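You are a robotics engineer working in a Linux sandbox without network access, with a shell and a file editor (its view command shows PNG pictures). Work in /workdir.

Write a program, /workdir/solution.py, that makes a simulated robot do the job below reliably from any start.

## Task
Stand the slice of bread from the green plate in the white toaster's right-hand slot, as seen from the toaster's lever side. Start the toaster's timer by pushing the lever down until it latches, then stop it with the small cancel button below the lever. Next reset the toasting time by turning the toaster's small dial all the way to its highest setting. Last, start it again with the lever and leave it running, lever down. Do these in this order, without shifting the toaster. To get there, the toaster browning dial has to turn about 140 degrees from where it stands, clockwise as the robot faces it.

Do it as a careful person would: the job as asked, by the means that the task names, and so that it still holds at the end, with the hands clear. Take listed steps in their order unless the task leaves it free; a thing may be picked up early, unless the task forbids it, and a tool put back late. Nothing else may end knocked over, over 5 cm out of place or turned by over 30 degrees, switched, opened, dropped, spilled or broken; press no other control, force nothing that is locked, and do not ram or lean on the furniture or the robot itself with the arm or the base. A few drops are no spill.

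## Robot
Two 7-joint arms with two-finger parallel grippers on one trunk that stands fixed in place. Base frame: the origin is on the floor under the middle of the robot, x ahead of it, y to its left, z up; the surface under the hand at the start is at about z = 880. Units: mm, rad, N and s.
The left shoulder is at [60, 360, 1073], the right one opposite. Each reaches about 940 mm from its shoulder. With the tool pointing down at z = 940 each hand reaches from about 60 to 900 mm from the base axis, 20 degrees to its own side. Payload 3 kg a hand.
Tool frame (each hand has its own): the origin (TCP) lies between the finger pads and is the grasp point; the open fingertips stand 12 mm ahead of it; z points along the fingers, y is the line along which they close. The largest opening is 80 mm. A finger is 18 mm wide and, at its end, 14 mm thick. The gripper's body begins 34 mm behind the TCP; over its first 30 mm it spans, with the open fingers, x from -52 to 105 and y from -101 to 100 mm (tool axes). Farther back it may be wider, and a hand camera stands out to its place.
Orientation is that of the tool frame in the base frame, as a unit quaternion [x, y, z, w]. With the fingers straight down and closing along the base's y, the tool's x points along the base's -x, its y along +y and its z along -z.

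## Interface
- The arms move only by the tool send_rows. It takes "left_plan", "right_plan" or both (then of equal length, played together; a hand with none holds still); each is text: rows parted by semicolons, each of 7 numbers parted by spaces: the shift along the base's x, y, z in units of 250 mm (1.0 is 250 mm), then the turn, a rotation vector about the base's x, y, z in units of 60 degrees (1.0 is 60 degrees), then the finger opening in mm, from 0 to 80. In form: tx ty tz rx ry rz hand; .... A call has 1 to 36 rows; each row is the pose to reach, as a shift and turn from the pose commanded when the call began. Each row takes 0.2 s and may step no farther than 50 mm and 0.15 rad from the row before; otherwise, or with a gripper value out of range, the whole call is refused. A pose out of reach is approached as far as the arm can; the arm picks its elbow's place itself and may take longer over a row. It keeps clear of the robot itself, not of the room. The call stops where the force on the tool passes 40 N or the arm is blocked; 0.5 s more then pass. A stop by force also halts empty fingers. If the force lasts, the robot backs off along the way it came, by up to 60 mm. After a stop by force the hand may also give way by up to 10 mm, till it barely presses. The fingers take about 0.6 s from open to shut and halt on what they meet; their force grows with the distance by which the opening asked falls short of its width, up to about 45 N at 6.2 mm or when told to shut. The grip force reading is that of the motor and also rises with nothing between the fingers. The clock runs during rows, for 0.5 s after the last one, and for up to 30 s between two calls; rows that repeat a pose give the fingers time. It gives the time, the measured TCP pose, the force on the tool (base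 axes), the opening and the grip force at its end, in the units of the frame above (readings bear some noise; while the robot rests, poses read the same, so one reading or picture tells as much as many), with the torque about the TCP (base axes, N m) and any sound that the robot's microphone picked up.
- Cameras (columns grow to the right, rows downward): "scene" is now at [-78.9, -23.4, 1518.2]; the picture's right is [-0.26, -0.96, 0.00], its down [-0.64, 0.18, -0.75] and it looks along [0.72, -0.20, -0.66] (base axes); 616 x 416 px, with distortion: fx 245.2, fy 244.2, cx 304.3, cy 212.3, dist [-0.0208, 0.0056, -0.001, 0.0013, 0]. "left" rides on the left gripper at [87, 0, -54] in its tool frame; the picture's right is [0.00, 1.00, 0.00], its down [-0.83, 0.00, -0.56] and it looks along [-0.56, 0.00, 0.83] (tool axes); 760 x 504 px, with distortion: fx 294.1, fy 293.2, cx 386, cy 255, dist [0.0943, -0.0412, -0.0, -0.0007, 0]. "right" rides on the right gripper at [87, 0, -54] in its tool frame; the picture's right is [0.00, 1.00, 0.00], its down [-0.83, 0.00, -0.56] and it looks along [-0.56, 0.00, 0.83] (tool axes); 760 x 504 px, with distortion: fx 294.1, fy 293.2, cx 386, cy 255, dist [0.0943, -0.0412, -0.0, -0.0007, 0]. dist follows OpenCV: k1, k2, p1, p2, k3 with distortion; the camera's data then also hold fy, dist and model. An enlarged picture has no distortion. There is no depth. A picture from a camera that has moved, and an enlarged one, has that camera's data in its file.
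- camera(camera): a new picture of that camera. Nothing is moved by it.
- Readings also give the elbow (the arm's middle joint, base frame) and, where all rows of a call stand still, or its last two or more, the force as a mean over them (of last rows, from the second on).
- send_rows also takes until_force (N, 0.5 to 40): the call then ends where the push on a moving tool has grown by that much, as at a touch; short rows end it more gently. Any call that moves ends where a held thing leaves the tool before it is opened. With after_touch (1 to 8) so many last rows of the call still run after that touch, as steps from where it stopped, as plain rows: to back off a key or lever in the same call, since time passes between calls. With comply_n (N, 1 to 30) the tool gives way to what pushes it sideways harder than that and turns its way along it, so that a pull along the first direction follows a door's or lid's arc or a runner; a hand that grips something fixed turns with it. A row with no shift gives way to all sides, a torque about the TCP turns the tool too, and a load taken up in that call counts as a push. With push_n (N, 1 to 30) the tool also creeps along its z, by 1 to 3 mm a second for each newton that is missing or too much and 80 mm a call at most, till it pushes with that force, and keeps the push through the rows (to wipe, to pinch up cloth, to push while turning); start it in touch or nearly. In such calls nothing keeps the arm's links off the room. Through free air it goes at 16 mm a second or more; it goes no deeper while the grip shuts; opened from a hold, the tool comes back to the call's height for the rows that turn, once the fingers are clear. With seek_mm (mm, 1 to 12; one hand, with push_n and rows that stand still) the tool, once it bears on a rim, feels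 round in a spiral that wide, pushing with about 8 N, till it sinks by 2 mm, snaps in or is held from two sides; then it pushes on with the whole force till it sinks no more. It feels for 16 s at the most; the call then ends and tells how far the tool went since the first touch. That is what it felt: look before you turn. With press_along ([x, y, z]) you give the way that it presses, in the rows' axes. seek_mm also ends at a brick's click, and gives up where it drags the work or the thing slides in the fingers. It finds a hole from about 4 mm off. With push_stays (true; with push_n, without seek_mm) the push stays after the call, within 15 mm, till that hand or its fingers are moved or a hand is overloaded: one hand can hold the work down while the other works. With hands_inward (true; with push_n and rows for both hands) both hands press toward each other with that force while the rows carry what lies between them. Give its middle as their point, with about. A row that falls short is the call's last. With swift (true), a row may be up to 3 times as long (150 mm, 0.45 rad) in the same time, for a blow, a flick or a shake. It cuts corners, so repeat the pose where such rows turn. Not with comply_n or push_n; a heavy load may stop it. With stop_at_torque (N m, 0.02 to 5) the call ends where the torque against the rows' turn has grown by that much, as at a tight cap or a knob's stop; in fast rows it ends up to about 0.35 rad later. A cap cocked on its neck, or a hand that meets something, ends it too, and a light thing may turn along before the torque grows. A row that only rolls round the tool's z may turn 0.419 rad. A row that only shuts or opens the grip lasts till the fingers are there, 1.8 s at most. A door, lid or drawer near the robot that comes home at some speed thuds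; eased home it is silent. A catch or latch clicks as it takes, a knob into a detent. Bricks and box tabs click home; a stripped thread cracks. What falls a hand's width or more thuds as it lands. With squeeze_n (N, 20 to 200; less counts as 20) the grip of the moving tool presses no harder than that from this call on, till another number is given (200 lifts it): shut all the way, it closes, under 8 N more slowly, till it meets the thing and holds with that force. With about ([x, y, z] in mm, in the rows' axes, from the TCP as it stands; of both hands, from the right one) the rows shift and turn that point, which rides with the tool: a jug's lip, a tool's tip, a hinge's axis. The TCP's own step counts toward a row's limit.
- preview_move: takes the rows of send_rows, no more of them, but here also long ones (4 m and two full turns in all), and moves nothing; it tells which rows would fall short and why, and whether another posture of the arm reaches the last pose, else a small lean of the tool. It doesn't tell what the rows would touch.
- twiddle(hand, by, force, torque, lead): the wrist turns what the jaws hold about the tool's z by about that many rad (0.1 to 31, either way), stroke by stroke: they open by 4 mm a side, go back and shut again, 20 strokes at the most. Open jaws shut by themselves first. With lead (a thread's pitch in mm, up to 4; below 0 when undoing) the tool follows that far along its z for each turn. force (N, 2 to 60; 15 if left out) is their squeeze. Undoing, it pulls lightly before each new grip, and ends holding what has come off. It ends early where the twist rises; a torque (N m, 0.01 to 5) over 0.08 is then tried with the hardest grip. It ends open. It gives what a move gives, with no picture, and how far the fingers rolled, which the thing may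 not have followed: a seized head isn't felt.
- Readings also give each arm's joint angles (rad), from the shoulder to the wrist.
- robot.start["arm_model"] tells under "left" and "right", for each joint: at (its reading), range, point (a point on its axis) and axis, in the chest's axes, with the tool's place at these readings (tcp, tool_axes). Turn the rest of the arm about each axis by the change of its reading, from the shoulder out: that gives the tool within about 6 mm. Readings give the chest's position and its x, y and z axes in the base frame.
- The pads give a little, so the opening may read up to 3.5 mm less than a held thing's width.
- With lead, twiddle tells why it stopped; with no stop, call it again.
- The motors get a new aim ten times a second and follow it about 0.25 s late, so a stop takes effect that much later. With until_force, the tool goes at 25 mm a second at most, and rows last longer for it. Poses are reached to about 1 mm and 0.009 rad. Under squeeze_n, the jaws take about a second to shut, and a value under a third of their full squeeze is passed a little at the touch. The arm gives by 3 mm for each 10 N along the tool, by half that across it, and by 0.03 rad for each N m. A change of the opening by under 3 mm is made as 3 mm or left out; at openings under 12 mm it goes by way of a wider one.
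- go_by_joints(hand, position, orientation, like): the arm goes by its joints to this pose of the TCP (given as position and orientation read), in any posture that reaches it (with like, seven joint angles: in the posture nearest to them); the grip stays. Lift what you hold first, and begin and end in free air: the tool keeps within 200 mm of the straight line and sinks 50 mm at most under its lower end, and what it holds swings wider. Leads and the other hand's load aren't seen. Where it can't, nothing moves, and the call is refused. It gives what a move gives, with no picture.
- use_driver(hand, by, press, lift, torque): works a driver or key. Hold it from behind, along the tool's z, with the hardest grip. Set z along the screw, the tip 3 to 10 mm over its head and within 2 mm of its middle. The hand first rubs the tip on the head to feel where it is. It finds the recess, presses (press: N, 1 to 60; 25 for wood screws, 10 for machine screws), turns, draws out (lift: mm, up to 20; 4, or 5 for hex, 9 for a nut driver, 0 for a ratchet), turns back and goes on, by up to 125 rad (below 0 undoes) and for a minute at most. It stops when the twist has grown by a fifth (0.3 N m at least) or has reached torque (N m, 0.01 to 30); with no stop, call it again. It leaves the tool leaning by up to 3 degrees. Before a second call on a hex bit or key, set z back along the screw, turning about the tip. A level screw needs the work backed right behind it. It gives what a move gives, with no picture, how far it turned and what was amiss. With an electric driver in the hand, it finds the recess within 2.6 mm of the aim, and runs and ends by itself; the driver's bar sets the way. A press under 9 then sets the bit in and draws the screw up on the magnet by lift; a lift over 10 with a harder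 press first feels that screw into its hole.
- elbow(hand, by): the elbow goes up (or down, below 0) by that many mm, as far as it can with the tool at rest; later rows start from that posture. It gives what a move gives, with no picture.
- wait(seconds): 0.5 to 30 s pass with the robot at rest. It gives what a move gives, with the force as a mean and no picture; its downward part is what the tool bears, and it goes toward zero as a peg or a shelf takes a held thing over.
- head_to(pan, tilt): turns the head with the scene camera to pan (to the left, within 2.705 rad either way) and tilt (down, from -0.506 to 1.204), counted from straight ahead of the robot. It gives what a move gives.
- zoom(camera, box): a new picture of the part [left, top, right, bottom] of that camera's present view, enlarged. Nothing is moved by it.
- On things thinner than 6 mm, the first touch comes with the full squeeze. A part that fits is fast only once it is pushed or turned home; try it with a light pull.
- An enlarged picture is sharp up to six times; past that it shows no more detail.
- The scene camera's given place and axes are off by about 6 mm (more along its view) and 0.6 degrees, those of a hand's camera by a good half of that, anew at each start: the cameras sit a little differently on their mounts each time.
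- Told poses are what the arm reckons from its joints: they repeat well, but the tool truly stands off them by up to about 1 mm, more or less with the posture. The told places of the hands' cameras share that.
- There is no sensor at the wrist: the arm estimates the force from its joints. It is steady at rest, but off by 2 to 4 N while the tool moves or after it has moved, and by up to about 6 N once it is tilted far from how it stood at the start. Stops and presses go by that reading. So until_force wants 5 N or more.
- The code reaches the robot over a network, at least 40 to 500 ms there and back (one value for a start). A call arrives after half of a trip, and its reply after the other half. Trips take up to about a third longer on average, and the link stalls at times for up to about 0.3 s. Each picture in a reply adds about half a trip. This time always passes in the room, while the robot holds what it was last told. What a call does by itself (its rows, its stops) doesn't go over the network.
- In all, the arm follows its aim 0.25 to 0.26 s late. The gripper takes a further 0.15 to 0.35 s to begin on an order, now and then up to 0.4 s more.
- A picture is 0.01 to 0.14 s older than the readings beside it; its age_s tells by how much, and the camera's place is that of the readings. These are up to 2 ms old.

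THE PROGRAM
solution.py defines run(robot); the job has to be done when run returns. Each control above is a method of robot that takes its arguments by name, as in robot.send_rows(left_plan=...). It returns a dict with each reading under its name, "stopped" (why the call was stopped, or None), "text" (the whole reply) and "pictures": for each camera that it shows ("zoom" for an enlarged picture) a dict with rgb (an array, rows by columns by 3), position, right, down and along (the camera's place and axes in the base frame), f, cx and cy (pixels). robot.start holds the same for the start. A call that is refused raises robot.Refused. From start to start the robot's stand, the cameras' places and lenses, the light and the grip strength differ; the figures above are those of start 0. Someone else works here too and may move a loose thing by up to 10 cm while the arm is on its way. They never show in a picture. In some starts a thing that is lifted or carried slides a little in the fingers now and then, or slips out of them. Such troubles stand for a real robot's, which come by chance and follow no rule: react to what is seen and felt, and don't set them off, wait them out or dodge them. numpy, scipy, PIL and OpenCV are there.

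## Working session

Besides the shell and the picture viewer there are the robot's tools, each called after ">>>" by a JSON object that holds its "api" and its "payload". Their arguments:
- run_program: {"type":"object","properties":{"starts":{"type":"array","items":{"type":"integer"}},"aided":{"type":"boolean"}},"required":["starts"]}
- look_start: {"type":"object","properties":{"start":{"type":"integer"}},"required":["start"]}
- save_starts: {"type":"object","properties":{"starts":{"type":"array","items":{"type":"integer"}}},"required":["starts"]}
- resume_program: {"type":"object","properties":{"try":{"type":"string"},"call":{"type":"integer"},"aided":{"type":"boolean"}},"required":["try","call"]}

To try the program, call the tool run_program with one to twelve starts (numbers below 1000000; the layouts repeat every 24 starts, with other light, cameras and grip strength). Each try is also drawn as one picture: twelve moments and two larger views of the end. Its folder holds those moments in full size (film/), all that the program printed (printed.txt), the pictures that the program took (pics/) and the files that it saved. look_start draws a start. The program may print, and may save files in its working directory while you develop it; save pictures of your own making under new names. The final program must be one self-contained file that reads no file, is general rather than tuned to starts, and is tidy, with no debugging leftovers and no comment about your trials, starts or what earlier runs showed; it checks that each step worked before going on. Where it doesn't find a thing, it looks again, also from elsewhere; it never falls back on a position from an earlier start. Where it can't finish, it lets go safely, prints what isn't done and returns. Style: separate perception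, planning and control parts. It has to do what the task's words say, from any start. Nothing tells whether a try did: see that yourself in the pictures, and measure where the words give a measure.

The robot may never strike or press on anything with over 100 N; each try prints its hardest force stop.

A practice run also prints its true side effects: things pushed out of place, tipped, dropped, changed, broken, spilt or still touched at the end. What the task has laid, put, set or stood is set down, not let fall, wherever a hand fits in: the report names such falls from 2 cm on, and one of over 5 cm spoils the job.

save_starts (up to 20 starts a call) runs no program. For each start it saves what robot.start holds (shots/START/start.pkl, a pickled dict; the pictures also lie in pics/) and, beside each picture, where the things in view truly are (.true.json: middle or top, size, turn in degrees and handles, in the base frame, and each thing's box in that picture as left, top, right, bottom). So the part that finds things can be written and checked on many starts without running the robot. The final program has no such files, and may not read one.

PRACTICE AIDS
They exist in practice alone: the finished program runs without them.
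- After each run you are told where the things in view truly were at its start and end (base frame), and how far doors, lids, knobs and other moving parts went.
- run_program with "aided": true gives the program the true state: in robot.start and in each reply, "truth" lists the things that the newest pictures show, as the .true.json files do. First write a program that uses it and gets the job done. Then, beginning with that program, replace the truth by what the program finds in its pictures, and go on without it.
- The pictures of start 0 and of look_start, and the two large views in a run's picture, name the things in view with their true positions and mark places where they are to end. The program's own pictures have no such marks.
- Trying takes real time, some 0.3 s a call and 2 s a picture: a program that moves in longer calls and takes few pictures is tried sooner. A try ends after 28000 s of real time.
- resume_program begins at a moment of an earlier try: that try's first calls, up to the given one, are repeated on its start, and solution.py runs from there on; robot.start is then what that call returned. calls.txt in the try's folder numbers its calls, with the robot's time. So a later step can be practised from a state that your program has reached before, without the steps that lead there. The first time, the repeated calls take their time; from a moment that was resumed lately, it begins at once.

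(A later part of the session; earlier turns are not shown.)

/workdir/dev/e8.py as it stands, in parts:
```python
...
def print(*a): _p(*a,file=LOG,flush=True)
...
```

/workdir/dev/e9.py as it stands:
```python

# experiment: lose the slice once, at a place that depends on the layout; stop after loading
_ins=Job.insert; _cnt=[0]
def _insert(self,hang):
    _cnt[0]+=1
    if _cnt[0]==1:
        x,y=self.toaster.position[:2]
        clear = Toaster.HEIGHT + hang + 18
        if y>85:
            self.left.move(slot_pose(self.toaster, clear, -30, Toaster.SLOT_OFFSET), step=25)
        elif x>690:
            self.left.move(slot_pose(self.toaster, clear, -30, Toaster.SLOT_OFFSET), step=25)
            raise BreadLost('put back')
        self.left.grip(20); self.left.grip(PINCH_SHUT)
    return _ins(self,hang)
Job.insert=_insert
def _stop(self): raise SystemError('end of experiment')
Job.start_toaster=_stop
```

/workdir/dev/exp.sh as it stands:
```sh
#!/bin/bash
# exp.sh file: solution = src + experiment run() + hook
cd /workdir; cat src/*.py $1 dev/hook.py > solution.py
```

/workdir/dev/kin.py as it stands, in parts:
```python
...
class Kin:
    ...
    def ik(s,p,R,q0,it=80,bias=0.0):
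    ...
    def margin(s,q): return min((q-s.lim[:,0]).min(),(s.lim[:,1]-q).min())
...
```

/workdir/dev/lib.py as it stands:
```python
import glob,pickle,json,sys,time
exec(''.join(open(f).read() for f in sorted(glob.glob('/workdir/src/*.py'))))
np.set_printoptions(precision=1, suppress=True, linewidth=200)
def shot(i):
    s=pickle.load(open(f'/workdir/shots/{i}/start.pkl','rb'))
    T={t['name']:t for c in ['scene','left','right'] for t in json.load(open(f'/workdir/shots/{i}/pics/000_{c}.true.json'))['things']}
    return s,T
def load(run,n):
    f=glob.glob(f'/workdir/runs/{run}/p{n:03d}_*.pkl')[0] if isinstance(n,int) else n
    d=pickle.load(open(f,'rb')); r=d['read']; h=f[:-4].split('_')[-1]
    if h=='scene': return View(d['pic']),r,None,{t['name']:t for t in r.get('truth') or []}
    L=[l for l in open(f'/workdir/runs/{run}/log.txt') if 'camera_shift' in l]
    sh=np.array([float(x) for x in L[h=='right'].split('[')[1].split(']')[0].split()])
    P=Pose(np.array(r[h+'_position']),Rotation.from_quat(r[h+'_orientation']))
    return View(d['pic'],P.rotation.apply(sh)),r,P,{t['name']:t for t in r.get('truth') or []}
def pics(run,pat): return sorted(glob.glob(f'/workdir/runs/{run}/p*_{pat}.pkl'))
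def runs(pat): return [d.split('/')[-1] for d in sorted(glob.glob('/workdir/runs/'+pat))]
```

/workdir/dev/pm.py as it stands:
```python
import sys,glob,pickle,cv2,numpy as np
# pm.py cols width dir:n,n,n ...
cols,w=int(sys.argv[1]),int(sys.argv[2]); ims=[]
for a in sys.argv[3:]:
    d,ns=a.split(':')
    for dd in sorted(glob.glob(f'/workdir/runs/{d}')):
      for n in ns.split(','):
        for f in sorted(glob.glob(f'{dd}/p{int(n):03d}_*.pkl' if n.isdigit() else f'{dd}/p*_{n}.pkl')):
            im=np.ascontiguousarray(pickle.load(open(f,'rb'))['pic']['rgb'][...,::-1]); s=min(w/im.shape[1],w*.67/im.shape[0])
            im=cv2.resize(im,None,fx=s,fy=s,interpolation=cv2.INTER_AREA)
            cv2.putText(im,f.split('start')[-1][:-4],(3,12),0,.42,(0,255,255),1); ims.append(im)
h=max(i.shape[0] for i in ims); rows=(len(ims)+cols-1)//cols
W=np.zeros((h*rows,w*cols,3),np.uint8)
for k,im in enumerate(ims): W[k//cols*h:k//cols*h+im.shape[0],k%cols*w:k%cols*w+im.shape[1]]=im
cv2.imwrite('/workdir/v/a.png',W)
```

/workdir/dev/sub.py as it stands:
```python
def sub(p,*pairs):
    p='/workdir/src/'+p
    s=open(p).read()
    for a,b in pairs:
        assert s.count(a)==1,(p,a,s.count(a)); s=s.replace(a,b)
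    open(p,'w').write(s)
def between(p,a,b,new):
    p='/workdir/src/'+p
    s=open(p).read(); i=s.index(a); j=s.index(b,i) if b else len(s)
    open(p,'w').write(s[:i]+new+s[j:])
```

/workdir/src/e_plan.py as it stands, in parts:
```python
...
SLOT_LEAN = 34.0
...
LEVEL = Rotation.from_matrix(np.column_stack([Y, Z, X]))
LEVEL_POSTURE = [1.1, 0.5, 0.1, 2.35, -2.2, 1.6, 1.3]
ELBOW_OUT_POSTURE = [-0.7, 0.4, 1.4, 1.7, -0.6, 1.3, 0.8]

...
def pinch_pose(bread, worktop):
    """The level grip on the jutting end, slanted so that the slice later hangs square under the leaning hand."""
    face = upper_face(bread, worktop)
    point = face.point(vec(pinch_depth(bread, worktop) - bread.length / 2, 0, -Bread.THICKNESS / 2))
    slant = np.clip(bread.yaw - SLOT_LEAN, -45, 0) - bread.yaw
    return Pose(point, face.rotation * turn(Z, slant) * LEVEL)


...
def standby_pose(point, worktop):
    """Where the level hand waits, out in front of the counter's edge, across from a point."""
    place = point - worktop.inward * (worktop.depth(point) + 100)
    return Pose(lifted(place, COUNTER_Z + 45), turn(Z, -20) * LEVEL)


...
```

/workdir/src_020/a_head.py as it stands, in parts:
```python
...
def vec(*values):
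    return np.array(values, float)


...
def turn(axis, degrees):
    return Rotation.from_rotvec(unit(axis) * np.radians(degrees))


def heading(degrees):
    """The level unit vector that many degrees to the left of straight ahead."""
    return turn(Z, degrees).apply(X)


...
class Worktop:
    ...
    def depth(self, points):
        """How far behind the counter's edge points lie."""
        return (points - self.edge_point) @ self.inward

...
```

>>> {"api": "run_program", "payload": {"starts": [1,2,3], "aided": true}}

```text
start 1: the program ran to its end; ended at 101 s after 47 calls; force stops 0; side effects: none; picture: runs/021_start1/film.png
truly, at the start (base frame, mm): slice of bread middle [516.0, -59.0, 898.0]; toaster lever middle [771.0, 110.0, 1006.0], slid to -0.0 (shut 0.0, open 76.0); toaster cancel button middle [665.0, 140.0, 918.0], slid to -0.0 (shut 0.0, open 2.0); toaster browning dial middle [661.0, 80.0, 918.0], turned to 100.0 degrees (shut 0.0, open 250.0); little oven temperature dial middle [632.0, 319.0, 1072.0], turned to -0.0 degrees (shut 0.0, open 270.0); little oven timer dial middle [632.0, 319.0, 974.0], turned to 0.0 degrees (shut 0.0, open 270.0); thyme drawer middle [941.0, -214.0, 1332.0], slid to -0.0 (shut 0.0, open 105.0); bay drawer middle [941.0, -114.0, 1332.0], slid to -0.0 (shut 0.0, open 105.0); nigella drawer middle [941.0, -214.0, 1432.0], slid to 0.0 (shut 0.0, open 105.0); fenugreek drawer middle [941.0, -114.0, 1432.0], slid to 0.0 (shut 0.0, open 105.0); milk feeding bottle middle [630.0, -250.0, 939.0], turned -90.0 degrees; clove drawer middle [941.0, -14.0, 1332.0], slid to -0.0 (shut 0.0, open 105.0); yoghurt maker cover middle [840.0, -160.0, 994.0], turned -90.0 degrees; little oven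 door middle [647.0, 539.0, 1023.0], turned to -0.0 degrees (shut 0.0, open 88.0); yoghurt milk glass middle [675.0, -169.0, 911.0], turned 90.0 degrees; rosebud drawer middle [941.0, -14.0, 1432.0], slid to 0.0 (shut 0.0, open 105.0)
truly, at the end (base frame, mm): slice of bread middle [504.0, 113.0, 887.0]; toaster lever middle [771.0, 110.0, 1006.0], slid to -0.0 (shut 0.0, open 76.0); toaster cancel button middle [665.0, 140.0, 918.0], slid to -0.0 (shut 0.0, open 2.0); toaster browning dial middle [661.0, 80.0, 918.0], turned to 100.0 degrees (shut 0.0, open 250.0); little oven temperature dial middle [632.0, 319.0, 1072.0], turned to -0.0 degrees (shut 0.0, open 270.0); lamb cube middle [520.0, -382.0, 902.0], turned 90.0 degrees; lamb cube middle [520.0, -338.0, 902.0], turned 110.0 degrees; lamb cube middle [480.0, -360.0, 902.0], turned 130.0 degrees; milk feeding bottle middle [630.0, -250.0, 939.0], turned -90.0 degrees; painted plate middle [505.0, -360.0, 892.0], turned 90.0 degrees; little oven timer dial middle [632.0, 319.0, 974.0], turned to 0.0 degrees (shut 0.0, open 270.0); painted plate middle [580.0, -580.0, 892.0], turned 90.0 degrees; mincer crank middle [352.0, -580.0, 938.0], turned to -0.0 degrees (shut 0.0, open 360.0); yoghurt milk glass middle [675.0, -169.0, 911.0], turned 90.0 degrees; mastic drawer middle [941.0, -414.0, 1332.0], slid to -0.0 (shut 0.0, open 105.0); churn crank middle [850.0, -640.0, 1131.0], turned to -0.0 degrees (shut 0.0, open 360.0)
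truly, parts that move: toaster lever slides from 0 (shut) to 76 (open) mm: -0 at the start, -0 to -0 on the way, -0 at the end; toaster cancel button slides from 0 (shut) to 2 (open) mm: -0 at the start, -0 to -0 on the way, -0 at the end; toaster browning dial turns from 0 (shut) to 250 (open) degrees: 100 at the start, 100 to 100 on the way, 100 at the end; little oven temperature dial turns from 0 (shut) to 270 (open) degrees: -0 at the start, -0 to -0 on the way, -0 at the end; little oven timer dial turns from 0 (shut) to 270 (open) degrees: 0 at the start, 0 to 0 on the way, 0 at the end; thyme drawer slides from 0 (shut) to 105 (open) mm: -0 at the start, -0 to -0 on the way, -0 at the end; bay drawer slides from 0 (shut) to 105 (open) mm: -0 at the start, -0 to -0 on the way, -0 at the end; nigella drawer slides from 0 (shut) to 105 (open) mm: 0 at the start, 0 to 0 on the way, 0 at the end
Stopped: go_by_joints was refused: it found no way there; nothing moved. Not done: stand the slice in the right slot; start the toaster; stop it with the cancel button; turn the dial to its highest setting; start it again; take the hand away.

start 2: the program ran to its end; ended at 169 s after 86 calls; force stops 0; side effects: none; picture: runs/021_start2/film.png
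truly, at the start (base frame, mm): slice of bread middle [516.0, -110.0, 898.0]; toaster lever middle [771.0, 60.0, 1006.0], slid to -0.0 (shut 0.0, open 76.0); toaster cancel button middle [665.0, 90.0, 918.0], slid to -0.0 (shut 0.0, open 2.0); toaster browning dial middle [662.0, 30.0, 918.0], turned to 100.0 degrees (shut 0.0, open 250.0); little oven temperature dial middle [633.0, 269.0, 1072.0], turned to -0.0 degrees (shut 0.0, open 270.0); little oven timer dial middle [633.0, 269.0, 974.0], turned to 0.0 degrees (shut 0.0, open 270.0); little oven door middle [647.0, 489.0, 1023.0], turned to -0.0 degrees (shut 0.0, open 88.0); painted plate middle [515.0, -110.0, 892.0], turned 90.0 degrees; milk feeding bottle middle [630.0, -300.0, 939.0], turned -90.0 degrees
truly, at the end (base frame, mm): slice of bread middle [793.0, 30.0, 1055.0]; toaster lever middle [771.0, 60.0, 1006.0], slid to -0.0 (shut 0.0, open 76.0); toaster cancel button middle [665.0, 90.0, 918.0], slid to -0.0 (shut 0.0, open 2.0); toaster browning dial middle [662.0, 30.0, 918.0], turned to 100.0 degrees (shut 0.0, open 250.0); toaster middle [802.0, 60.0, 975.0], turned -90.0 degrees; little oven temperature dial middle [633.0, 269.0, 1072.0], turned to -0.0 degrees (shut 0.0, open 270.0); clove drawer middle [941.0, -64.0, 1332.0], slid to -0.0 (shut 0.0, open 105.0); milk feeding bottle middle [630.0, -300.0, 939.0], turned -90.0 degrees; lamb cube middle [520.0, -388.0, 902.0], turned 110.0 degrees; little oven timer dial middle [633.0, 269.0, 974.0], turned to 0.0 degrees (shut 0.0, open 270.0); lamb cube middle [520.0, -432.0, 902.0], turned 90.0 degrees; lamb cube middle [480.0, -410.0, 902.0], turned 130.0 degrees; mace drawer middle [941.0, 36.0, 1432.0], slid to 0.0 (shut 0.0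, open 105.0); bay drawer middle [941.0, -164.0, 1332.0], slid to -0.0 (shut 0.0, open 105.0); yoghurt maker cover middle [840.0, -210.0, 994.0], turned -90.0 degrees; painted plate middle [505.0, -410.0, 892.0], turned 90.0 degrees
truly, parts that move: toaster lever slides from 0 (shut) to 76 (open) mm: -0 at the start, -0 to -0 on the way, -0 at the end; toaster cancel button slides from 0 (shut) to 2 (open) mm: -0 at the start, -0 to -0 on the way, -0 at the end; toaster browning dial turns from 0 (shut) to 250 (open) degrees: 100 at the start, 100 to 100 on the way, 100 at the end; little oven temperature dial turns from 0 (shut) to 270 (open) degrees: -0 at the start, -0 to -0 on the way, -0 at the end; little oven timer dial turns from 0 (shut) to 270 (open) degrees: 0 at the start, 0 to 0 on the way, 0 at the end; little oven door turns from 0 (shut) to 88 (open) degrees: -0 at the start, -0 to -0 on the way, -0 at the end; fennel drawer slides from 0 (shut) to 105 (open) mm: -0 at the start, -0 to -0 on the way, -0 at the end; mastic drawer slides from 0 (shut) to 105 (open) mm: -0 at the start, -0 to -0 on the way, -0 at the end
(_Proxy(robot))
         ~~~~^^^^^^^^^^^^^^^
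  File "solution.py", line 1177, in run
    step()
    ~~~~^^
  File "solution.py", line 1202, in _stop
    def _stop(self): raise SystemError('end of experiment')
                     ^^^^^^^^^^^^^^^^^^^^^^^^^^^^^^^^^^^^^^
SystemError: end of experiment

start 3: the program ran to its end; ended at 140 s after 71 calls; force stops 0; side effects: none; picture: runs/021_start3/film.png
truly, at the start (base frame, mm): slice of bread middle [566.0, -109.0, 898.0]; toaster lever middle [821.0, 60.0, 1006.0], slid to -0.0 (shut 0.0, open 76.0); toaster cancel button middle [715.0, 90.0, 918.0], slid to -0.0 (shut 0.0, open 2.0); toaster browning dial middle [712.0, 30.0, 918.0], turned to 100.0 degrees (shut 0.0, open 250.0); little oven temperature dial middle [683.0, 269.0, 1072.0], turned to -0.0 degrees (shut 0.0, open 270.0); little oven timer dial middle [683.0, 269.0, 974.0], turned to 0.0 degrees (shut 0.0, open 270.0); little oven door middle [697.0, 489.0, 1023.0], turned to -0.0 degrees (shut 0.0, open 88.0); milk feeding bottle middle [680.0, -300.0, 939.0], turned -90.0 degrees; lamb cube middle [570.0, -388.0, 902.0], turned 110.0 degrees; painted plate middle [565.0, -110.0, 892.0], turned 90.0 degrees; lamb cube middle [530.0, -410.0, 902.0], turned 130.0 degrees; yoghurt milk glass middle [725.0, -219.0, 911.0], turned 90.0 degrees; lamb cube middle [570.0, -432.0, 902.0], turned 90.0 degrees; painted plate middle [555.0, -410.0, 892.0], turned 90.0 degrees; yoghurt maker cover middle [890.0, -210.0, 994.0], turned -90.0 degrees; yoghurt maker button middle [791.0, -210.0, 896.0], slid to -0.0 (shut 0.0, open 3.0)
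truly, at the end (base frame, mm): slice of bread middle [840.0, 33.0, 1055.0]; toaster lever middle [821.0, 60.0, 1006.0], slid to -0.0 (shut 0.0, open 76.0); toaster cancel button middle [715.0, 90.0, 918.0], slid to -0.0 (shut 0.0, open 2.0); toaster browning dial middle [712.0, 30.0, 918.0], turned to 100.0 degrees (shut 0.0, open 250.0); toaster middle [852.0, 60.0, 975.0], turned -90.0 degrees; little oven temperature dial middle [683.0, 269.0, 1072.0], turned to -0.0 degrees (shut 0.0, open 270.0); saffron drawer middle [991.0, 36.0, 1332.0], slid to -0.0 (shut 0.0, open 105.0); clove drawer middle [991.0, -64.0, 1332.0], slid to -0.0 (shut 0.0, open 105.0); lamb cube middle [570.0, -388.0, 902.0], turned 110.0 degrees; lamb cube middle [530.0, -410.0, 902.0], turned 130.0 degrees; little oven timer dial middle [683.0, 269.0, 974.0], turned to 0.0 degrees (shut 0.0, open 270.0); lamb cube middle [570.0, -432.0, 902.0], turned 90.0 degrees; milk feeding bottle middle [680.0, -300.0, 939.0], turned -90.0 degrees; mace drawer middle [991.0, 36.0, 1432.0], slid to 0.0 (shut 0.0, open 105.0); painted plate middle [555.0, -410.0, 892.0], turned 90.0 degrees; bay drawer middle [991.0, -164.0, 1332.0], slid to -0.0 (shut 0.0, open 105.0)
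truly, parts that move: toaster lever slides from 0 (shut) to 76 (open) mm: -0 at the start, -0 to -0 on the way, -0 at the end; toaster cancel button slides from 0 (shut) to 2 (open) mm: -0 at the start, -0 to -0 on the way, -0 at the end; toaster browning dial turns from 0 (shut) to 250 (open) degrees: 100 at the start, 100 to 100 on the way, 100 at the end; little oven temperature dial turns from 0 (shut) to 270 (open) degrees: -0 at the start, -0 to -0 on the way, -0 at the end; little oven timer dial turns from 0 (shut) to 270 (open) degrees: 0 at the start, 0 to 0 on the way, 0 at the end; little oven door turns from 0 (shut) to 88 (open) degrees: -0 at the start, -0 to -0 on the way, -0 at the end; yoghurt maker button slides from 0 (shut) to 3 (open) mm: -0 at the start, -0 to -0 on the way, -0 at the end; mincer crank turns from 0 (shut) to 360 (open) degrees: -0 at the start, -0 to -0 on the way, -0 at the end
(_Proxy(robot))
         ~~~~^^^^^^^^^^^^^^^
  File "solution.py", line 1177, in run
    step()
    ~~~~^^
  File "solution.py", line 1202, in _stop
    def _stop(self): raise SystemError('end of experiment')
                     ^^^^^^^^^^^^^^^^^^^^^^^^^^^^^^^^^^^^^^
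SystemError: end of experiment
```

```bash
cd /workdir && cut -c1-170 runs/021_start1/log.txt | tail -32; cat > dev/t26.py <<'E'
from lib import *
from kin import Kin
np.set_printoptions(precision=2)
for f in sorted(glob.glob(f'/workdir/runs/021_start1/p*.pkl'))[-4:]:
    r=pickle.load(open(f,'rb'))['read']
    print('  ',f.split('/')[-1][:-4].ljust(28),np.array(r['left_joint angles']),np.array(r['left_elbow']).round(),np.array(r['left_position']).round())
s,T=shot(1); K=Kin(s,'left')
for x in (305,355):
  for y in (-110,-60,0,60,110,160):
    o=[]
    for yaw in (-20,-35,-50):
        q,e=K.ik(vec(x,y,925),turn(Z,yaw)*LEVEL,LEVEL_POSTURE,bias=.3)
        o.append(f'{q} e{e:.3f} m{K.margin(q):.2f}')
    print(x,y,' | '.join(o))
E
cd dev; python t26.py
```

```text
23 pick_up send left 7 t 51.4 [376.0, -82.6, 905.4] F [0.6, 3.2, 3.1] w 51.9 0.1 
24 pick_up send left 5 t 53.3 [385.6, -87.1, 912.6] F [0.2, 4.0, 2.3] w 36.0 0.0 
25 slice_unmoved camera right [('bread', 432.0, -76.0, 906.0, ''), ('aster', 802.0, 110.0, 975.0, '')]
   > still_lies True
26 pick_up send right 13 t 57.5 [540.3, -380.8, 1229.6] F [-0.7, 0.8, 0.2] w 79.5 0.1 
27 pick_up send left 3 t 59.4 [385.4, -87.0, 912.5] F [-0.2, 3.6, 4.4] w 5.1 3.9 
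28 pick_up send left 17 t 60.3 [385.6, -86.7, 912.5] F [1.7, 4.1, 3.3] w 5.1 3.1 stopped in row 1 (left hand): the held thing left the tool; the commanded pose is now the
29 pick_up send left 17 t 65.8 [484.8, -68.1, 1021.0] F [-0.3, 0.4, 0.8] w 4.8 2.2 
30 pick_up send left 16 t 70.0 [484.8, -67.0, 1120.3] F [2.0, 0.3, 0.7] w 4.8 2.4 
   > overhang 29.192553145830686
31 _insert send left 15 t 73.9 [633.6, 109.9, 1192.6] F [0.3, -0.6, 0.2] w 4.8 2.1 
32 _insert send left 3 t 75.8 [633.6, 109.9, 1192.5] F [0.3, -0.6, 0.3] w 19.8 0.0  heard: thud
33 _insert send left 3 t 77.7 [633.6, 109.9, 1192.5] F [0.2, -0.6, 0.5] w 5.4 0.0 
34 insert send left 1 t 78.8 [633.6, 109.9, 1192.5] F [0.1, -0.7, 0.5] w 5.4 0.0 
35 follow_toaster camera left [('bread', 504.0, 113.0, 887.0, ''), ('aster', 802.0, 110.0, 975.0, '')]
   > locate_slots toaster [664.  109.9] -0.3
36 holds_slice camera left [('bread', 504.0, 113.0, 887.0, ''), ('aster', 802.0, 110.0, 975.0, '')]
   > hides_pads False
37 holds_slice camera left [('bread', 504.0, 113.0, 887.0, ''), ('aster', 802.0, 110.0, 975.0, '')]
   > hides_pads False
38 let_go send left 3 t 83.6 [633.6, 109.9, 1192.5] F [0.5, -0.6, 0.5] w 36.6 0.1 
39 let_go send left 3 t 85.1 [599.7, 110.5, 1242.3] F [0.1, 0.9, 0.5] w 36.6 0.1 
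40 rest send right 1 t 86.2 [540.2, -380.5, 1229.7] F [0.0, 1.8, 0.1] w 79.5 0.1 
41 rest send left 10 t 89.1 [389.9, 250.0, 1191.3] F [0.9, -1.7, -0.1] w 79.5 0.0 
42 find_slice send right 13 t 92.7 [490.1, -60.0, 1114.0] F [-2.6, -0.4, 1.4] w 79.5 0.1 
43 find_slice camera right [('bread', 504.0, 113.0, 887.0, ''), ('aster', 802.0, 110.0, 975.0, '')]
   > find_plate [512.4 -59.7 905. ]
   > find_counter_edge (array([396.6, -59.5, 880. ]), array([ 1., -0.,  0.]))
   > find_bread bread [498.  109.4 898. ] yaw 42.1 104x109
44 slide_to_ledge send right 13 t 97.4 [539.6, -380.9, 1229.8] F [-0.7, 1.8, 0.3] w 79.5 0.0 
45 let_go send left 3 t 99.3 [389.6, 250.0, 1190.2] F [1.1, -1.3, -0.3] w 79.5 0.0 
46 let_go send left 3 t 100.8 [389.3, 250.2, 1251.4] F [1.0, 0.7, 0.8] w 79.5 0.1 
   p035_follow_toaster_left     [-1.2   0.39  1.81  1.98 -0.91  0.89  0.99] [ 171.  426. 1373.] [ 634.  110. 1192.]
   p036_holds_slice_left        [-1.2   0.39  1.81  1.98 -0.91  0.89  0.99] [ 171.  426. 1373.] [ 634.  110. 1192.]
   p037_holds_slice_left        [-1.2   0.39  1.81  1.98 -0.91  0.89  0.99] [ 171.  426. 1373.] [ 634.  110. 1192.]
   p043_find_slice_right        [-1.69  1.02  2.43  2.34 -0.6   1.67  0.96] [  85.  601. 1292.] [ 390.  250. 1190.]
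305 -110 [ 1.18  0.33  0.23  2.5  -2.09  1.47  1.25] e0.000 m0.54 | [ 1.2   0.26  0.12  2.6  -2.42  1.38  1.36] e0.000 m0.44 | [ 1.29  0.23 -0.08  2.66 -2.79  1.32  1.5 ] e0.000 m0.07
305 -60 [ 1.14  0.25  0.26  2.64 -2.11  1.49  1.32] e0.000 m0.40 | [ 1.16  0.18  0.13  2.74 -2.46  1.42  1.42] e0.000 m0.30 | [ 1.28  0.15 -0.12  2.8  -2.85  1.38  1.53] e0.000 m0.01
305 0 [ 1.1   0.15  0.26  2.81 -2.13  1.5   1.39] e0.000 m0.23 | [ 1.13  0.09  0.11  2.91 -2.51  1.46  1.48] e0.000 m0.13 | [ 1.26  0.06 -0.2   2.96 -2.86  1.45  1.56] e0.088 m0.00
305 60 [ 1.08  0.06  0.25  2.97 -2.16  1.52  1.46] e0.000 m0.07 | [ 1.02 -0.    0.14  3.04 -2.59  1.5   1.53] e0.038 m0.00 | [ 0.54 -0.04  0.38  3.04 -2.86  1.51  1.59] e0.231 m0.00
305 110 [ 1.02 -0.03  0.26  3.04 -2.21  1.52  1.52] e0.092 m0.00 | [ 0.62 -0.15  0.47  3.04 -2.66  1.48  1.6 ] e0.216 m0.00 | [-0.28 -0.47  1.49  3.04 -2.84  1.47  2.04] e0.308 m0.00
305 160 [ 0.75 -0.24  0.51  3.04 -2.24  1.43  1.57] e0.305 m0.00 | [ 0.58 -1.73 -2.86  2.96 -2.86  0.06 -1.7 ] e0.340 m0.00 | [ 0.94 -1.73 -2.86  2.88 -2.86  0.01 -1.62] e0.110 m0.00
355 -110 [ 1.17  0.34  0.12  2.46 -2.19  1.4   1.27] e0.000 m0.58 | [ 1.19  0.29  0.    2.54 -2.54  1.31  1.4 ] e0.000 m0.33 | [ 1.38  0.27 -0.28  2.59 -2.86  1.27  1.58] e0.035 m0.00
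355 -60 [ 1.12  0.26  0.14  2.6  -2.23  1.43  1.33] e0.000 m0.44 | [ 1.16  0.21 -0.01  2.68 -2.59  1.36  1.45] e0.000 m0.27 | [ 1.51  0.21 -0.47  2.72 -2.86  1.33  1.62] e0.095 m0.00
355 0 [ 1.07  0.17  0.13  2.76 -2.28  1.45  1.4 ] e0.000 m0.27 | [ 1.14  0.12 -0.07  2.84 -2.67  1.41  1.5 ] e0.000 m0.19 | [ 1.65  0.14 -0.71  2.88 -2.86  1.41  1.65] e0.205 m0.00
355 60 [ 1.04  0.08  0.09  2.92 -2.36  1.48  1.47] e0.000 m0.12 | [ 1.06  0.04 -0.11  2.99 -2.8   1.46  1.54] e0.000 m0.05 | [ 1.04  0.01 -0.3   3.04 -2.86  1.5   1.59] e0.415 m0.00
355 110 [ 0.98  0.01  0.06  3.04 -2.45  1.5   1.51] e0.005 m0.00 | [ 0.7  -0.03  0.11  3.04 -2.86  1.5   1.56] e0.100 m0.00 | [-0.08 -0.1   0.65  3.04 -2.86  1.58  1.68] e0.561 m0.00
355 160 [ 0.72 -0.09  0.19  3.04 -2.58  1.51  1.55] e0.149 m0.00 | [-0.47 -0.39  1.44  3.04 -2.82  1.45  1.93] e0.241 m0.00 | [-0.78 -0.64  1.74  3.04 -2.86  1.68  2.08] e0.248 m0.00
```

View /workdir/runs/021_start1/film.png

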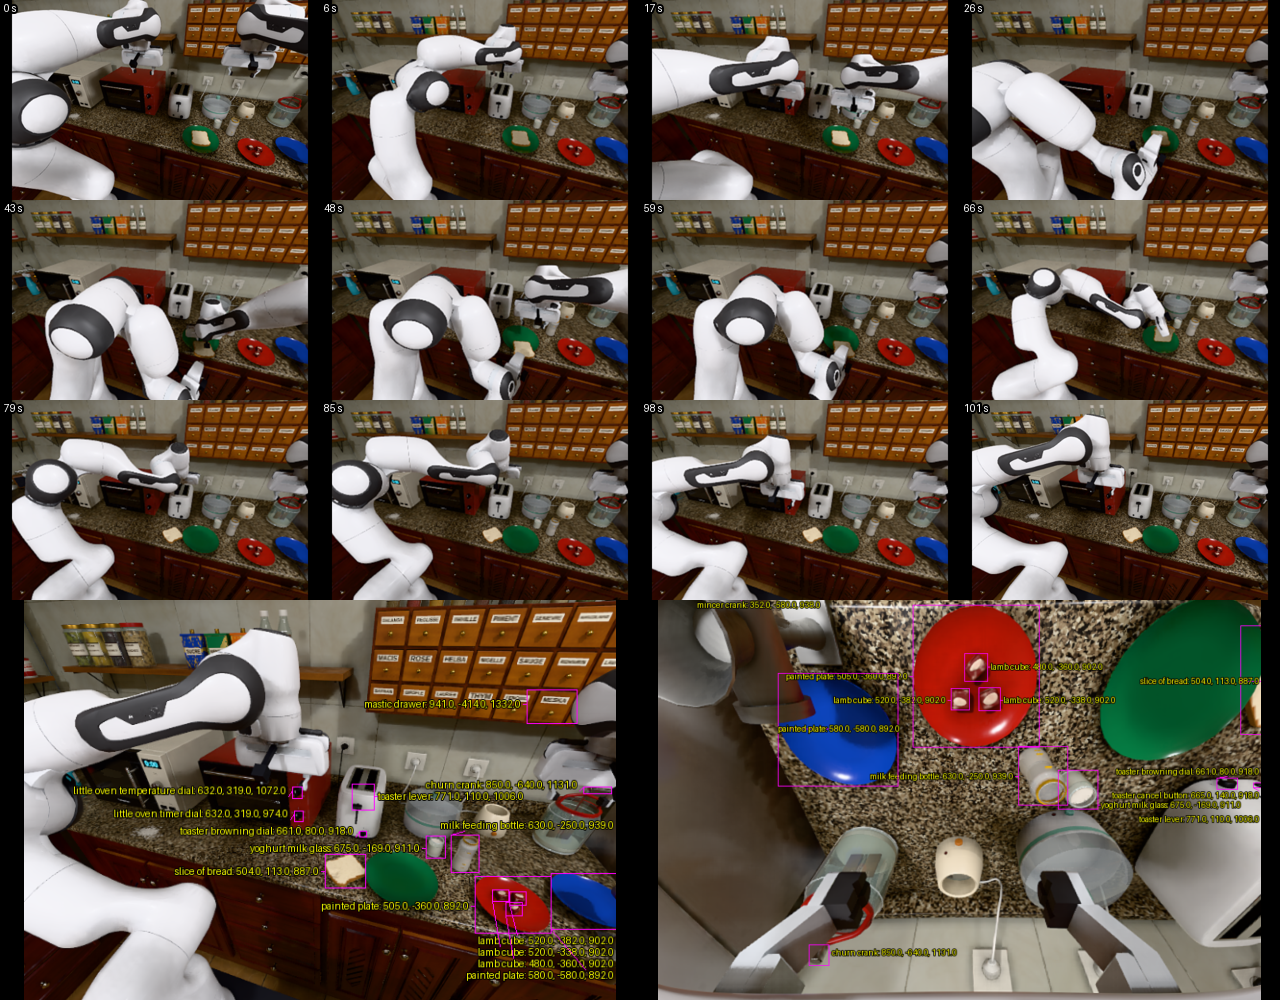

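```bash
cd /workdir && cat > dev/t27.py <<'E'
from lib import *
from kin import Kin
np.set_printoptions(precision=2)
s,T=shot(1); K=Kin(s,'left')
yaws=(-45,-35,-25,-15,-5,5,15,25)
print(yaws)
for x in (385,435):
  for y in (-230,-180,-130,-80,-30,20,70,120,170):
    o=[]
    for yaw in yaws:
        m=[]
        for back in (0,45):
            p=vec(x,y,900)-back*heading(yaw)
            q,e=K.ik(p,turn(Z,yaw)*LEVEL,LEVEL_POSTURE,bias=.3)
            m.append(K.margin(q) if e<2e-3 else -1)
        o.append(f'{min(m):5.2f}')
    print(x,str(y).rjust(5),' '.join(o))
E
cd dev; python t27.py
```

```text
(-45, -35, -25, -15, -5, 5, 15, 25)
385  -230  0.17  0.41  0.64  0.85  1.02  0.94  0.84  0.71
385  -180  0.11  0.35  0.58  0.79  0.94  1.03  0.96  0.85
385  -130  0.06  0.29  0.52  0.66  0.78  0.91  1.01  0.97
385   -80  0.01  0.24  0.42  0.51  0.62  0.75  0.89  0.98
385   -30 -1.00  0.18  0.29  0.37  0.48  0.60  0.73  0.85
385    20 -1.00  0.10  0.16  0.24  0.35  0.46  0.59  0.70
385    70 -1.00 -1.00  0.04  0.12  0.22  0.33  0.45  0.56
385   120 -1.00 -1.00 -1.00  0.00  0.09  0.20  0.32  0.43
385   170 -1.00 -1.00 -1.00 -1.00 -1.00  0.08  0.19  0.30
435  -230  0.09  0.34  0.59  0.81  0.98  0.92  0.83  0.69
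435  -180  0.03  0.27  0.51  0.73  0.93  1.02  0.94  0.84
435  -130 -1.00  0.21  0.44  0.67  0.82  0.95  1.03  0.95
435   -80 -1.00  0.14  0.37  0.56  0.67  0.79  0.93  1.01
435   -30 -1.00  0.07  0.31  0.43  0.52  0.64  0.77  0.90
435    20 -1.00  0.00  0.23  0.30  0.39  0.50  0.63  0.75
435    70 -1.00 -1.00  0.12  0.18  0.27  0.37  0.49  0.61
435   120 -1.00 -1.00  0.02  0.07  0.15  0.25  0.36  0.48
435   170 -1.00 -1.00 -1.00 -1.00  0.04  0.13  0.24  0.36
```

```bash
cd /workdir/dev && python - <<'E'
from sub import *
sub('e_plan.py',('''    slant = np.clip(bread.yaw - SLOT_LEAN, -45, 0) - bread.yaw
''','''    slant = max(min(bread.yaw - SLOT_LEAN, 0), np.interp(point[1], *LEVEL_YAW_LIMIT)) - bread.yaw
'''),
('''    """Where the level hand waits, out in front of the counter's edge, across from a point."""
    place = point - worktop.inward * (worktop.depth(point) + 100)
''','''    """Where the level hand waits: out in front of the counter's edge, across from a point if it reaches there."""
    point = vec(point[0], min(point[1], -50), point[2])
    place = point - worktop.inward * (worktop.depth(point) + 100)
'''),
('''ELBOW_OUT_POSTURE =''','''LEVEL_YAW_LIMIT = ((-30, 20, 170), (-35, -28, 8))  # by y, how far to the right the level left hand can point
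ELBOW_OUT_POSTURE ='''))
E
cd .. && dev/exp.sh dev/e9.py
```

```text
(no output)
```

>>> {"api": "run_program", "payload": {"starts": [1,4], "aided": true}}

```text
start 1: the program ran to its end; ended at 170 s after 77 calls; force stops 0; side effects: none; picture: runs/022_start1/film.png
truly, at the start (base frame, mm): slice of bread middle [516.0, -59.0, 898.0]; toaster lever middle [771.0, 110.0, 1006.0], slid to -0.0 (shut 0.0, open 76.0); toaster cancel button middle [665.0, 140.0, 918.0], slid to -0.0 (shut 0.0, open 2.0); toaster browning dial middle [661.0, 80.0, 918.0], turned to 100.0 degrees (shut 0.0, open 250.0); little oven temperature dial middle [632.0, 319.0, 1072.0], turned to -0.0 degrees (shut 0.0, open 270.0); little oven timer dial middle [632.0, 319.0, 974.0], turned to 0.0 degrees (shut 0.0, open 270.0); thyme drawer middle [941.0, -214.0, 1332.0], slid to -0.0 (shut 0.0, open 105.0); bay drawer middle [941.0, -114.0, 1332.0], slid to -0.0 (shut 0.0, open 105.0); nigella drawer middle [941.0, -214.0, 1432.0], slid to 0.0 (shut 0.0, open 105.0); fenugreek drawer middle [941.0, -114.0, 1432.0], slid to 0.0 (shut 0.0, open 105.0); milk feeding bottle middle [630.0, -250.0, 939.0], turned -90.0 degrees; clove drawer middle [941.0, -14.0, 1332.0], slid to -0.0 (shut 0.0, open 105.0); yoghurt maker cover middle [840.0, -160.0, 994.0], turned -90.0 degrees; little oven door middle [647.0, 539.0, 1023.0], turned to -0.0 degrees (shut 0.0, open 88.0); yoghurt milk glass middle [675.0, -169.0, 911.0], turned 90.0 degrees; rosebud drawer middle [941.0, -14.0, 1432.0], slid to 0.0 (shut 0.0, open 105.0)
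truly, at the end (base frame, mm): slice of bread middle [809.0, 76.0, 1049.0]; toaster lever middle [771.0, 110.0, 1006.0], slid to -0.0 (shut 0.0, open 76.0); toaster cancel button middle [665.0, 140.0, 918.0], slid to -0.0 (shut 0.0, open 2.0); toaster browning dial middle [661.0, 80.0, 918.0], turned to 100.0 degrees (shut 0.0, open 250.0); toaster middle [802.0, 110.0, 975.0], turned -90.0 degrees; little oven temperature dial middle [632.0, 319.0, 1072.0], turned to -0.0 degrees (shut 0.0, open 270.0); saffron drawer middle [941.0, 86.0, 1332.0], slid to -0.0 (shut 0.0, open 105.0); clove drawer middle [941.0, -14.0, 1332.0], slid to -0.0 (shut 0.0, open 105.0); lamb cube middle [520.0, -382.0, 902.0], turned 90.0 degrees; little oven timer dial middle [632.0, 319.0, 974.0], turned to 0.0 degrees (shut 0.0, open 270.0); lamb cube middle [520.0, -338.0, 902.0], turned 110.0 degrees; lamb cube middle [480.0, -360.0, 902.0], turned 130.0 degrees; milk feeding bottle middle [630.0, -250.0, 939.0], turned -90.0 degrees; mace drawer middle [941.0, 86.0, 1432.0], slid to 0.0 (shut 0.0, open 105.0); yoghurt maker cover middle [840.0, -160.0, 994.0], turned -90.0 degrees; painted plate middle [505.0, -360.0, 892.0], turned 90.0 degrees
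truly, parts that move: toaster lever slides from 0 (shut) to 76 (open) mm: -0 at the start, -0 to -0 on the way, -0 at the end; toaster cancel button slides from 0 (shut) to 2 (open) mm: -0 at the start, -0 to -0 on the way, -0 at the end; toaster browning dial turns from 0 (shut) to 250 (open) degrees: 100 at the start, 100 to 100 on the way, 100 at the end; little oven temperature dial turns from 0 (shut) to 270 (open) degrees: -0 at the start, -0 to -0 on the way, -0 at the end; little oven timer dial turns from 0 (shut) to 270 (open) degrees: 0 at the start, 0 to 0 on the way, 0 at the end; thyme drawer slides from 0 (shut) to 105 (open) mm: -0 at the start, -0 to -0 on the way, -0 at the end; bay drawer slides from 0 (shut) to 105 (open) mm: -0 at the start, -0 to -0 on the way, -0 at the end; nigella drawer slides from 0 (shut) to 105 (open) mm: 0 at the start, 0 to 0 on the way, 0 at the end
(_Proxy(robot))
         ~~~~^^^^^^^^^^^^^^^
  File "solution.py", line 1179, in run
    step()
    ~~~~^^
  File "solution.py", line 1204, in _stop
    def _stop(self): raise SystemError('end of experiment')
                     ^^^^^^^^^^^^^^^^^^^^^^^^^^^^^^^^^^^^^^
SystemError: end of experiment

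start 4: the program ran to its end; ended at 201 s after 94 calls; force stops 0; side effects: none; picture: runs/022_start4/film.png
truly, at the start (base frame, mm): slice of bread middle [516.0, -60.0, 898.0]; toaster lever middle [771.0, 110.0, 1006.0], slid to -0.0 (shut 0.0, open 76.0); toaster cancel button middle [665.0, 140.0, 918.0], slid to -0.0 (shut 0.0, open 2.0); toaster browning dial middle [662.0, 80.0, 918.0], turned to 100.0 degrees (shut 0.0, open 250.0); little oven temperature dial middle [633.0, 319.0, 1072.0], turned to -0.0 degrees (shut 0.0, open 270.0); little oven timer dial middle [633.0, 319.0, 974.0], turned to 0.0 degrees (shut 0.0, open 270.0); little oven door middle [647.0, 539.0, 1023.0], turned to -0.0 degrees (shut 0.0, open 88.0); toaster middle [802.0, 110.0, 975.0], turned -90.0 degrees; thyme drawer middle [941.0, -214.0, 1332.0], slid to -0.0 (shut 0.0, open 105.0); milk feeding bottle middle [630.0, -250.0, 939.0], turned -90.0 degrees; saffron drawer middle [941.0, 86.0, 1332.0], slid to -0.0 (shut 0.0, open 105.0); bay drawer middle [941.0, -114.0, 1332.0], slid to -0.0 (shut 0.0, open 105.0); lamb cube middle [520.0, -338.0, 902.0], turned 110.0 degrees; yoghurt milk glass middle [675.0, -169.0, 911.0], turned 90.0 degrees; yoghurt maker cover middle [840.0, -160.0, 994.0], turned -90.0 degrees; lamb cube middle [480.0, -360.0, 902.0], turned 130.0 degrees
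truly, at the end (base frame, mm): slice of bread middle [419.0, 58.0, 890.0]; toaster lever middle [771.0, 110.0, 1006.0], slid to -0.0 (shut 0.0, open 76.0); toaster cancel button middle [665.0, 140.0, 918.0], slid to -0.0 (shut 0.0, open 2.0); toaster browning dial middle [662.0, 80.0, 918.0], turned to 100.0 degrees (shut 0.0, open 250.0); painted plate middle [515.0, -60.0, 892.0], turned 90.0 degrees; little oven temperature dial middle [633.0, 319.0, 1072.0], turned to -0.0 degrees (shut 0.0, open 270.0); yoghurt milk glass middle [675.0, -169.0, 911.0], turned 90.0 degrees; little oven timer dial middle [633.0, 319.0, 974.0], turned to 0.0 degrees (shut 0.0, open 270.0); milk feeding bottle middle [630.0, -250.0, 939.0], turned -90.0 degrees; toaster middle [802.0, 110.0, 975.0], turned -90.0 degrees; yoghurt maker button middle [741.0, -160.0, 896.0], slid to -0.0 (shut 0.0, open 3.0); lamb cube middle [480.0, -360.0, 902.0], turned 130.0 degrees; lamb cube middle [520.0, -338.0, 902.0], turned 110.0 degrees; painted plate middle [505.0, -360.0, 892.0], turned 90.0 degrees; yoghurt maker cover middle [840.0, -160.0, 994.0], turned -90.0 degrees
truly, parts that move: toaster lever slides from 0 (shut) to 76 (open) mm: -0 at the start, -0 to -0 on the way, -0 at the end; toaster cancel button slides from 0 (shut) to 2 (open) mm: -0 at the start, -0 to -0 on the way, -0 at the end; toaster browning dial turns from 0 (shut) to 250 (open) degrees: 100 at the start, 100 to 100 on the way, 100 at the end; little oven temperature dial turns from 0 (shut) to 270 (open) degrees: -0 at the start, -0 to -0 on the way, -0 at the end; little oven timer dial turns from 0 (shut) to 270 (open) degrees: 0 at the start, 0 to 0 on the way, 0 at the end; little oven door turns from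 0 (shut) to 88 (open) degrees: -0 at the start, -0 to -0 on the way, -0 at the end; thyme drawer slides from 0 (shut) to 105 (open) mm: -0 at the start, -0 to -0 on the way, -0 at the end; saffron drawer slides from 0 (shut) to 105 (open) mm: -0 at the start, -0 to -0 on the way, -0 at the end
Stopped: the slice isn't where it was expected. Not done: stand the slice in the right slot; start the toaster; stop it with the cancel button; turn the dial to its highest setting; start it again; take the hand away.
```

```bash
cd /workdir && cut -c1-150 runs/022_start4/log.txt | sed -e "s/, ('aster.*//" | sed -n '/^42 /,/^70 /p'; python dev/pm.py 3 500 022_start4:43,48,55,58 022_start1:68,76 2>&1 | tail -3; ls runs/022_start4/*.pkl runs/022_start1/*.pkl | xargs -n1 basename | tr '\n' ' '
```

```text
42 find_slice send right 13 t 77.6 [494.2, -62.8, 1114.5] F [-0.4, -0.7, -0.1] w 79.4 0.1 
43 find_slice camera right [('bread', 513.0, 86.0, 894.0, '')
   > find_plate [515.4 -61.8 905. ]
   > find_counter_edge (array([402.5, -61.7, 880. ]), array([ 1., -0.,  0.]))
   > find_bread bread [511.9  82.8 898. ] yaw 27.8 103x101
44 slide_to_ledge send right 13 t 81.6 [540.2, -380.4, 1230.1] F [-1.0, 2.1, -1.6] w 79.4 0.0 
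45 slide_to_ledge go_b left 1 t 87.0 [333.1, -13.2, 1049.8] F [2.3, 0.0, 0.8] w 79.9 0.0 
46 slide_to_ledge send left 5 t 88.6 [302.9, -43.1, 924.8] F [1.8, 1.0, 2.1] w 51.8 0.0 
47 measure_slice send right 18 t 92.8 [539.5, 58.9, 1084.1] F [-0.3, -0.2, 0.3] w 79.4 0.0 
48 measure_slice camera right [('bread', 513.0, 86.0, 894.0, '')
   > find_plate [515.6 -59.8 905. ]
   > find_bread bread [510.3  88.7 892. ] yaw 26.6 108x103
   > find_bread bread [510.7  88.6 892. ] yaw 27.3 108x102
   > overhang -64.008141971226
49 push send right 6 t 95.0 [579.2, 121.2, 964.9] F [0.2, 0.7, -0.6] w 24.2 0.1 
50 slice_unmoved camera right [('bread', 513.0, 86.0, 894.0, '')
   > still_lies False
51 measure_slice send right 6 t 96.9 [536.8, 63.3, 1084.0] F [1.6, 0.7, -1.6] w 79.7 0.0 
52 measure_slice camera right [('bread', 513.0, 86.0, 894.0, '')
   > find_plate [515.2 -59.7 905. ]
   > find_bread bread [514.5  86.5 892. ] yaw 32.2 108x111
   > find_bread bread [513.4  85.6 892. ] yaw 30.5 107x110
   > overhang -71.64763182669333
53 push send right 6 t 99.1 [580.6, 120.0, 964.7] F [0.3, 0.7, -0.1] w 23.8 0.1 
54 slice_unmoved camera right [('bread', 513.0, 86.0, 894.0, '')
   > still_lies True
55 push send right 2 t 100.2 [580.6, 120.0, 914.9] F [0.3, 0.2, 0.5] w 23.8 0.1 
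56 push send right 30 t 106.8 [473.8, 81.7, 894.9] F [0.4, 1.7, -0.7] w 23.8 0.0 
57 push send right 3 t 108.0 [481.7, 81.1, 964.9] F [0.1, 1.2, -0.6] w 23.8 0.1 
58 measure_slice send right 6 t 109.8 [454.9, 7.7, 1084.0] F [-0.6, 0.8, -1.1] w 79.6 0.1 
59 measure_slice camera right [('bread', 419.0, 58.0, 890.0, '')
   > find_plate [515.1 -61.3 905. ]
   > find_bread None
60 let_go send left 3 t 111.2 [303.2, -42.7, 925.1] F [1.7, -0.2, 1.8] w 51.8 0.0 
61 let_go send left 3 t 112.4 [246.6, -21.8, 924.8] F [2.5, -1.4, 1.1] w 51.8 0.0 
62 rest send right 16 t 116.2 [540.4, -380.0, 1230.2] F [-1.1, 1.4, -0.4] w 79.6 0.0 
63 rest send left 33 t 123.4 [390.5, 250.1, 1190.1] F [0.3, -1.7, 0.7] w 79.9 0.1 
64 find_slice send right 13 t 126.6 [493.6, -61.3, 1114.0] F [-0.1, -0.4, -0.2] w 79.6 0.1 
65 find_slice camera right [('bread', 419.0, 58.0, 890.0, '')
   > find_plate [516.  -62.2 905. ]
   > find_counter_edge (array([402.1, -60.6, 880. ]), array([ 1., -0.,  0.]))
   > find_bread bread [420.6  59.4 898. ] yaw 28.7 106x97
66 slide_to_ledge send right 13 t 130.5 [540.2, -380.3, 1229.9] F [-1.6, 1.2, -0.8] w 79.6 0.0 
67 slide_to_ledge go_b left 1 t 133.7 [332.6, -15.6, 1050.0] F [2.9, 0.4, 2.4] w 79.9 0.1 
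68 slide_to_ledge send left 5 t 135.2 [302.8, -46.5, 924.4] F [1.1, -0.2, 3.1] w 51.8 0.0 
69 measure_slice send right 17 t 139.2 [447.3, 33.9, 1084.3] F [-0.5, -0.5, 1.6] w 79.6 0.0 
70 measure_slice camera right [('bread', 419.0, 58.0, 890.0, '')
p003_survey_left.pkl p008_find_slice_right.pkl p013_measure_slice_right.pkl p015_slice_unmoved_right.pkl p020_measure_slice_right.pkl p022_slice_unmoved_right.pkl p025_slice_unmoved_right.pkl p035_follow_toaster_left.pkl p036_holds_slice_left.pkl p037_holds_slice_left.pkl p043_find_slice_right.pkl p048_measure_slice_right.pkl p050_slice_unmoved_right.pkl p055_measure_slice_right.pkl p057_slice_unmoved_right.pkl p060_slice_unmoved_right.pkl p067_follow_toaster_left.pkl p069_steady_offset_left.pkl p070_steady_offset_left.pkl p073_insert_left.pkl p077_insert_left.pkl p003_survey_left.pkl p008_find_slice_right.pkl p013_measure_slice_right.pkl p015_slice_unmoved_right.pkl p020_measure_slice_right.pkl p022_slice_unmoved_right.pkl p025_slice_unmoved_right.pkl p035_follow_toaster_left.pkl p036_holds_slice_left.pkl p037_holds_slice_left.pkl p043_find_slice_right.pkl p048_measure_slice_right.pkl p050_slice_unmoved_right.pkl p052_measure_slice_right.pkl p054_slice_unmoved_right.pkl p059_measure_slice_right.pkl p065_find_slice_right.pkl p070_measure_slice_right.pkl p076_find_slice_right.pkl p081_measure_slice_right.pkl p087_find_slice_right.pkl p092_measure_slice_right.pkl 
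```

```bash
cd /workdir && python dev/pm.py 3 500 022_start4:48,59,65,70 022_start1:69,77
```

```text
(no output)
```

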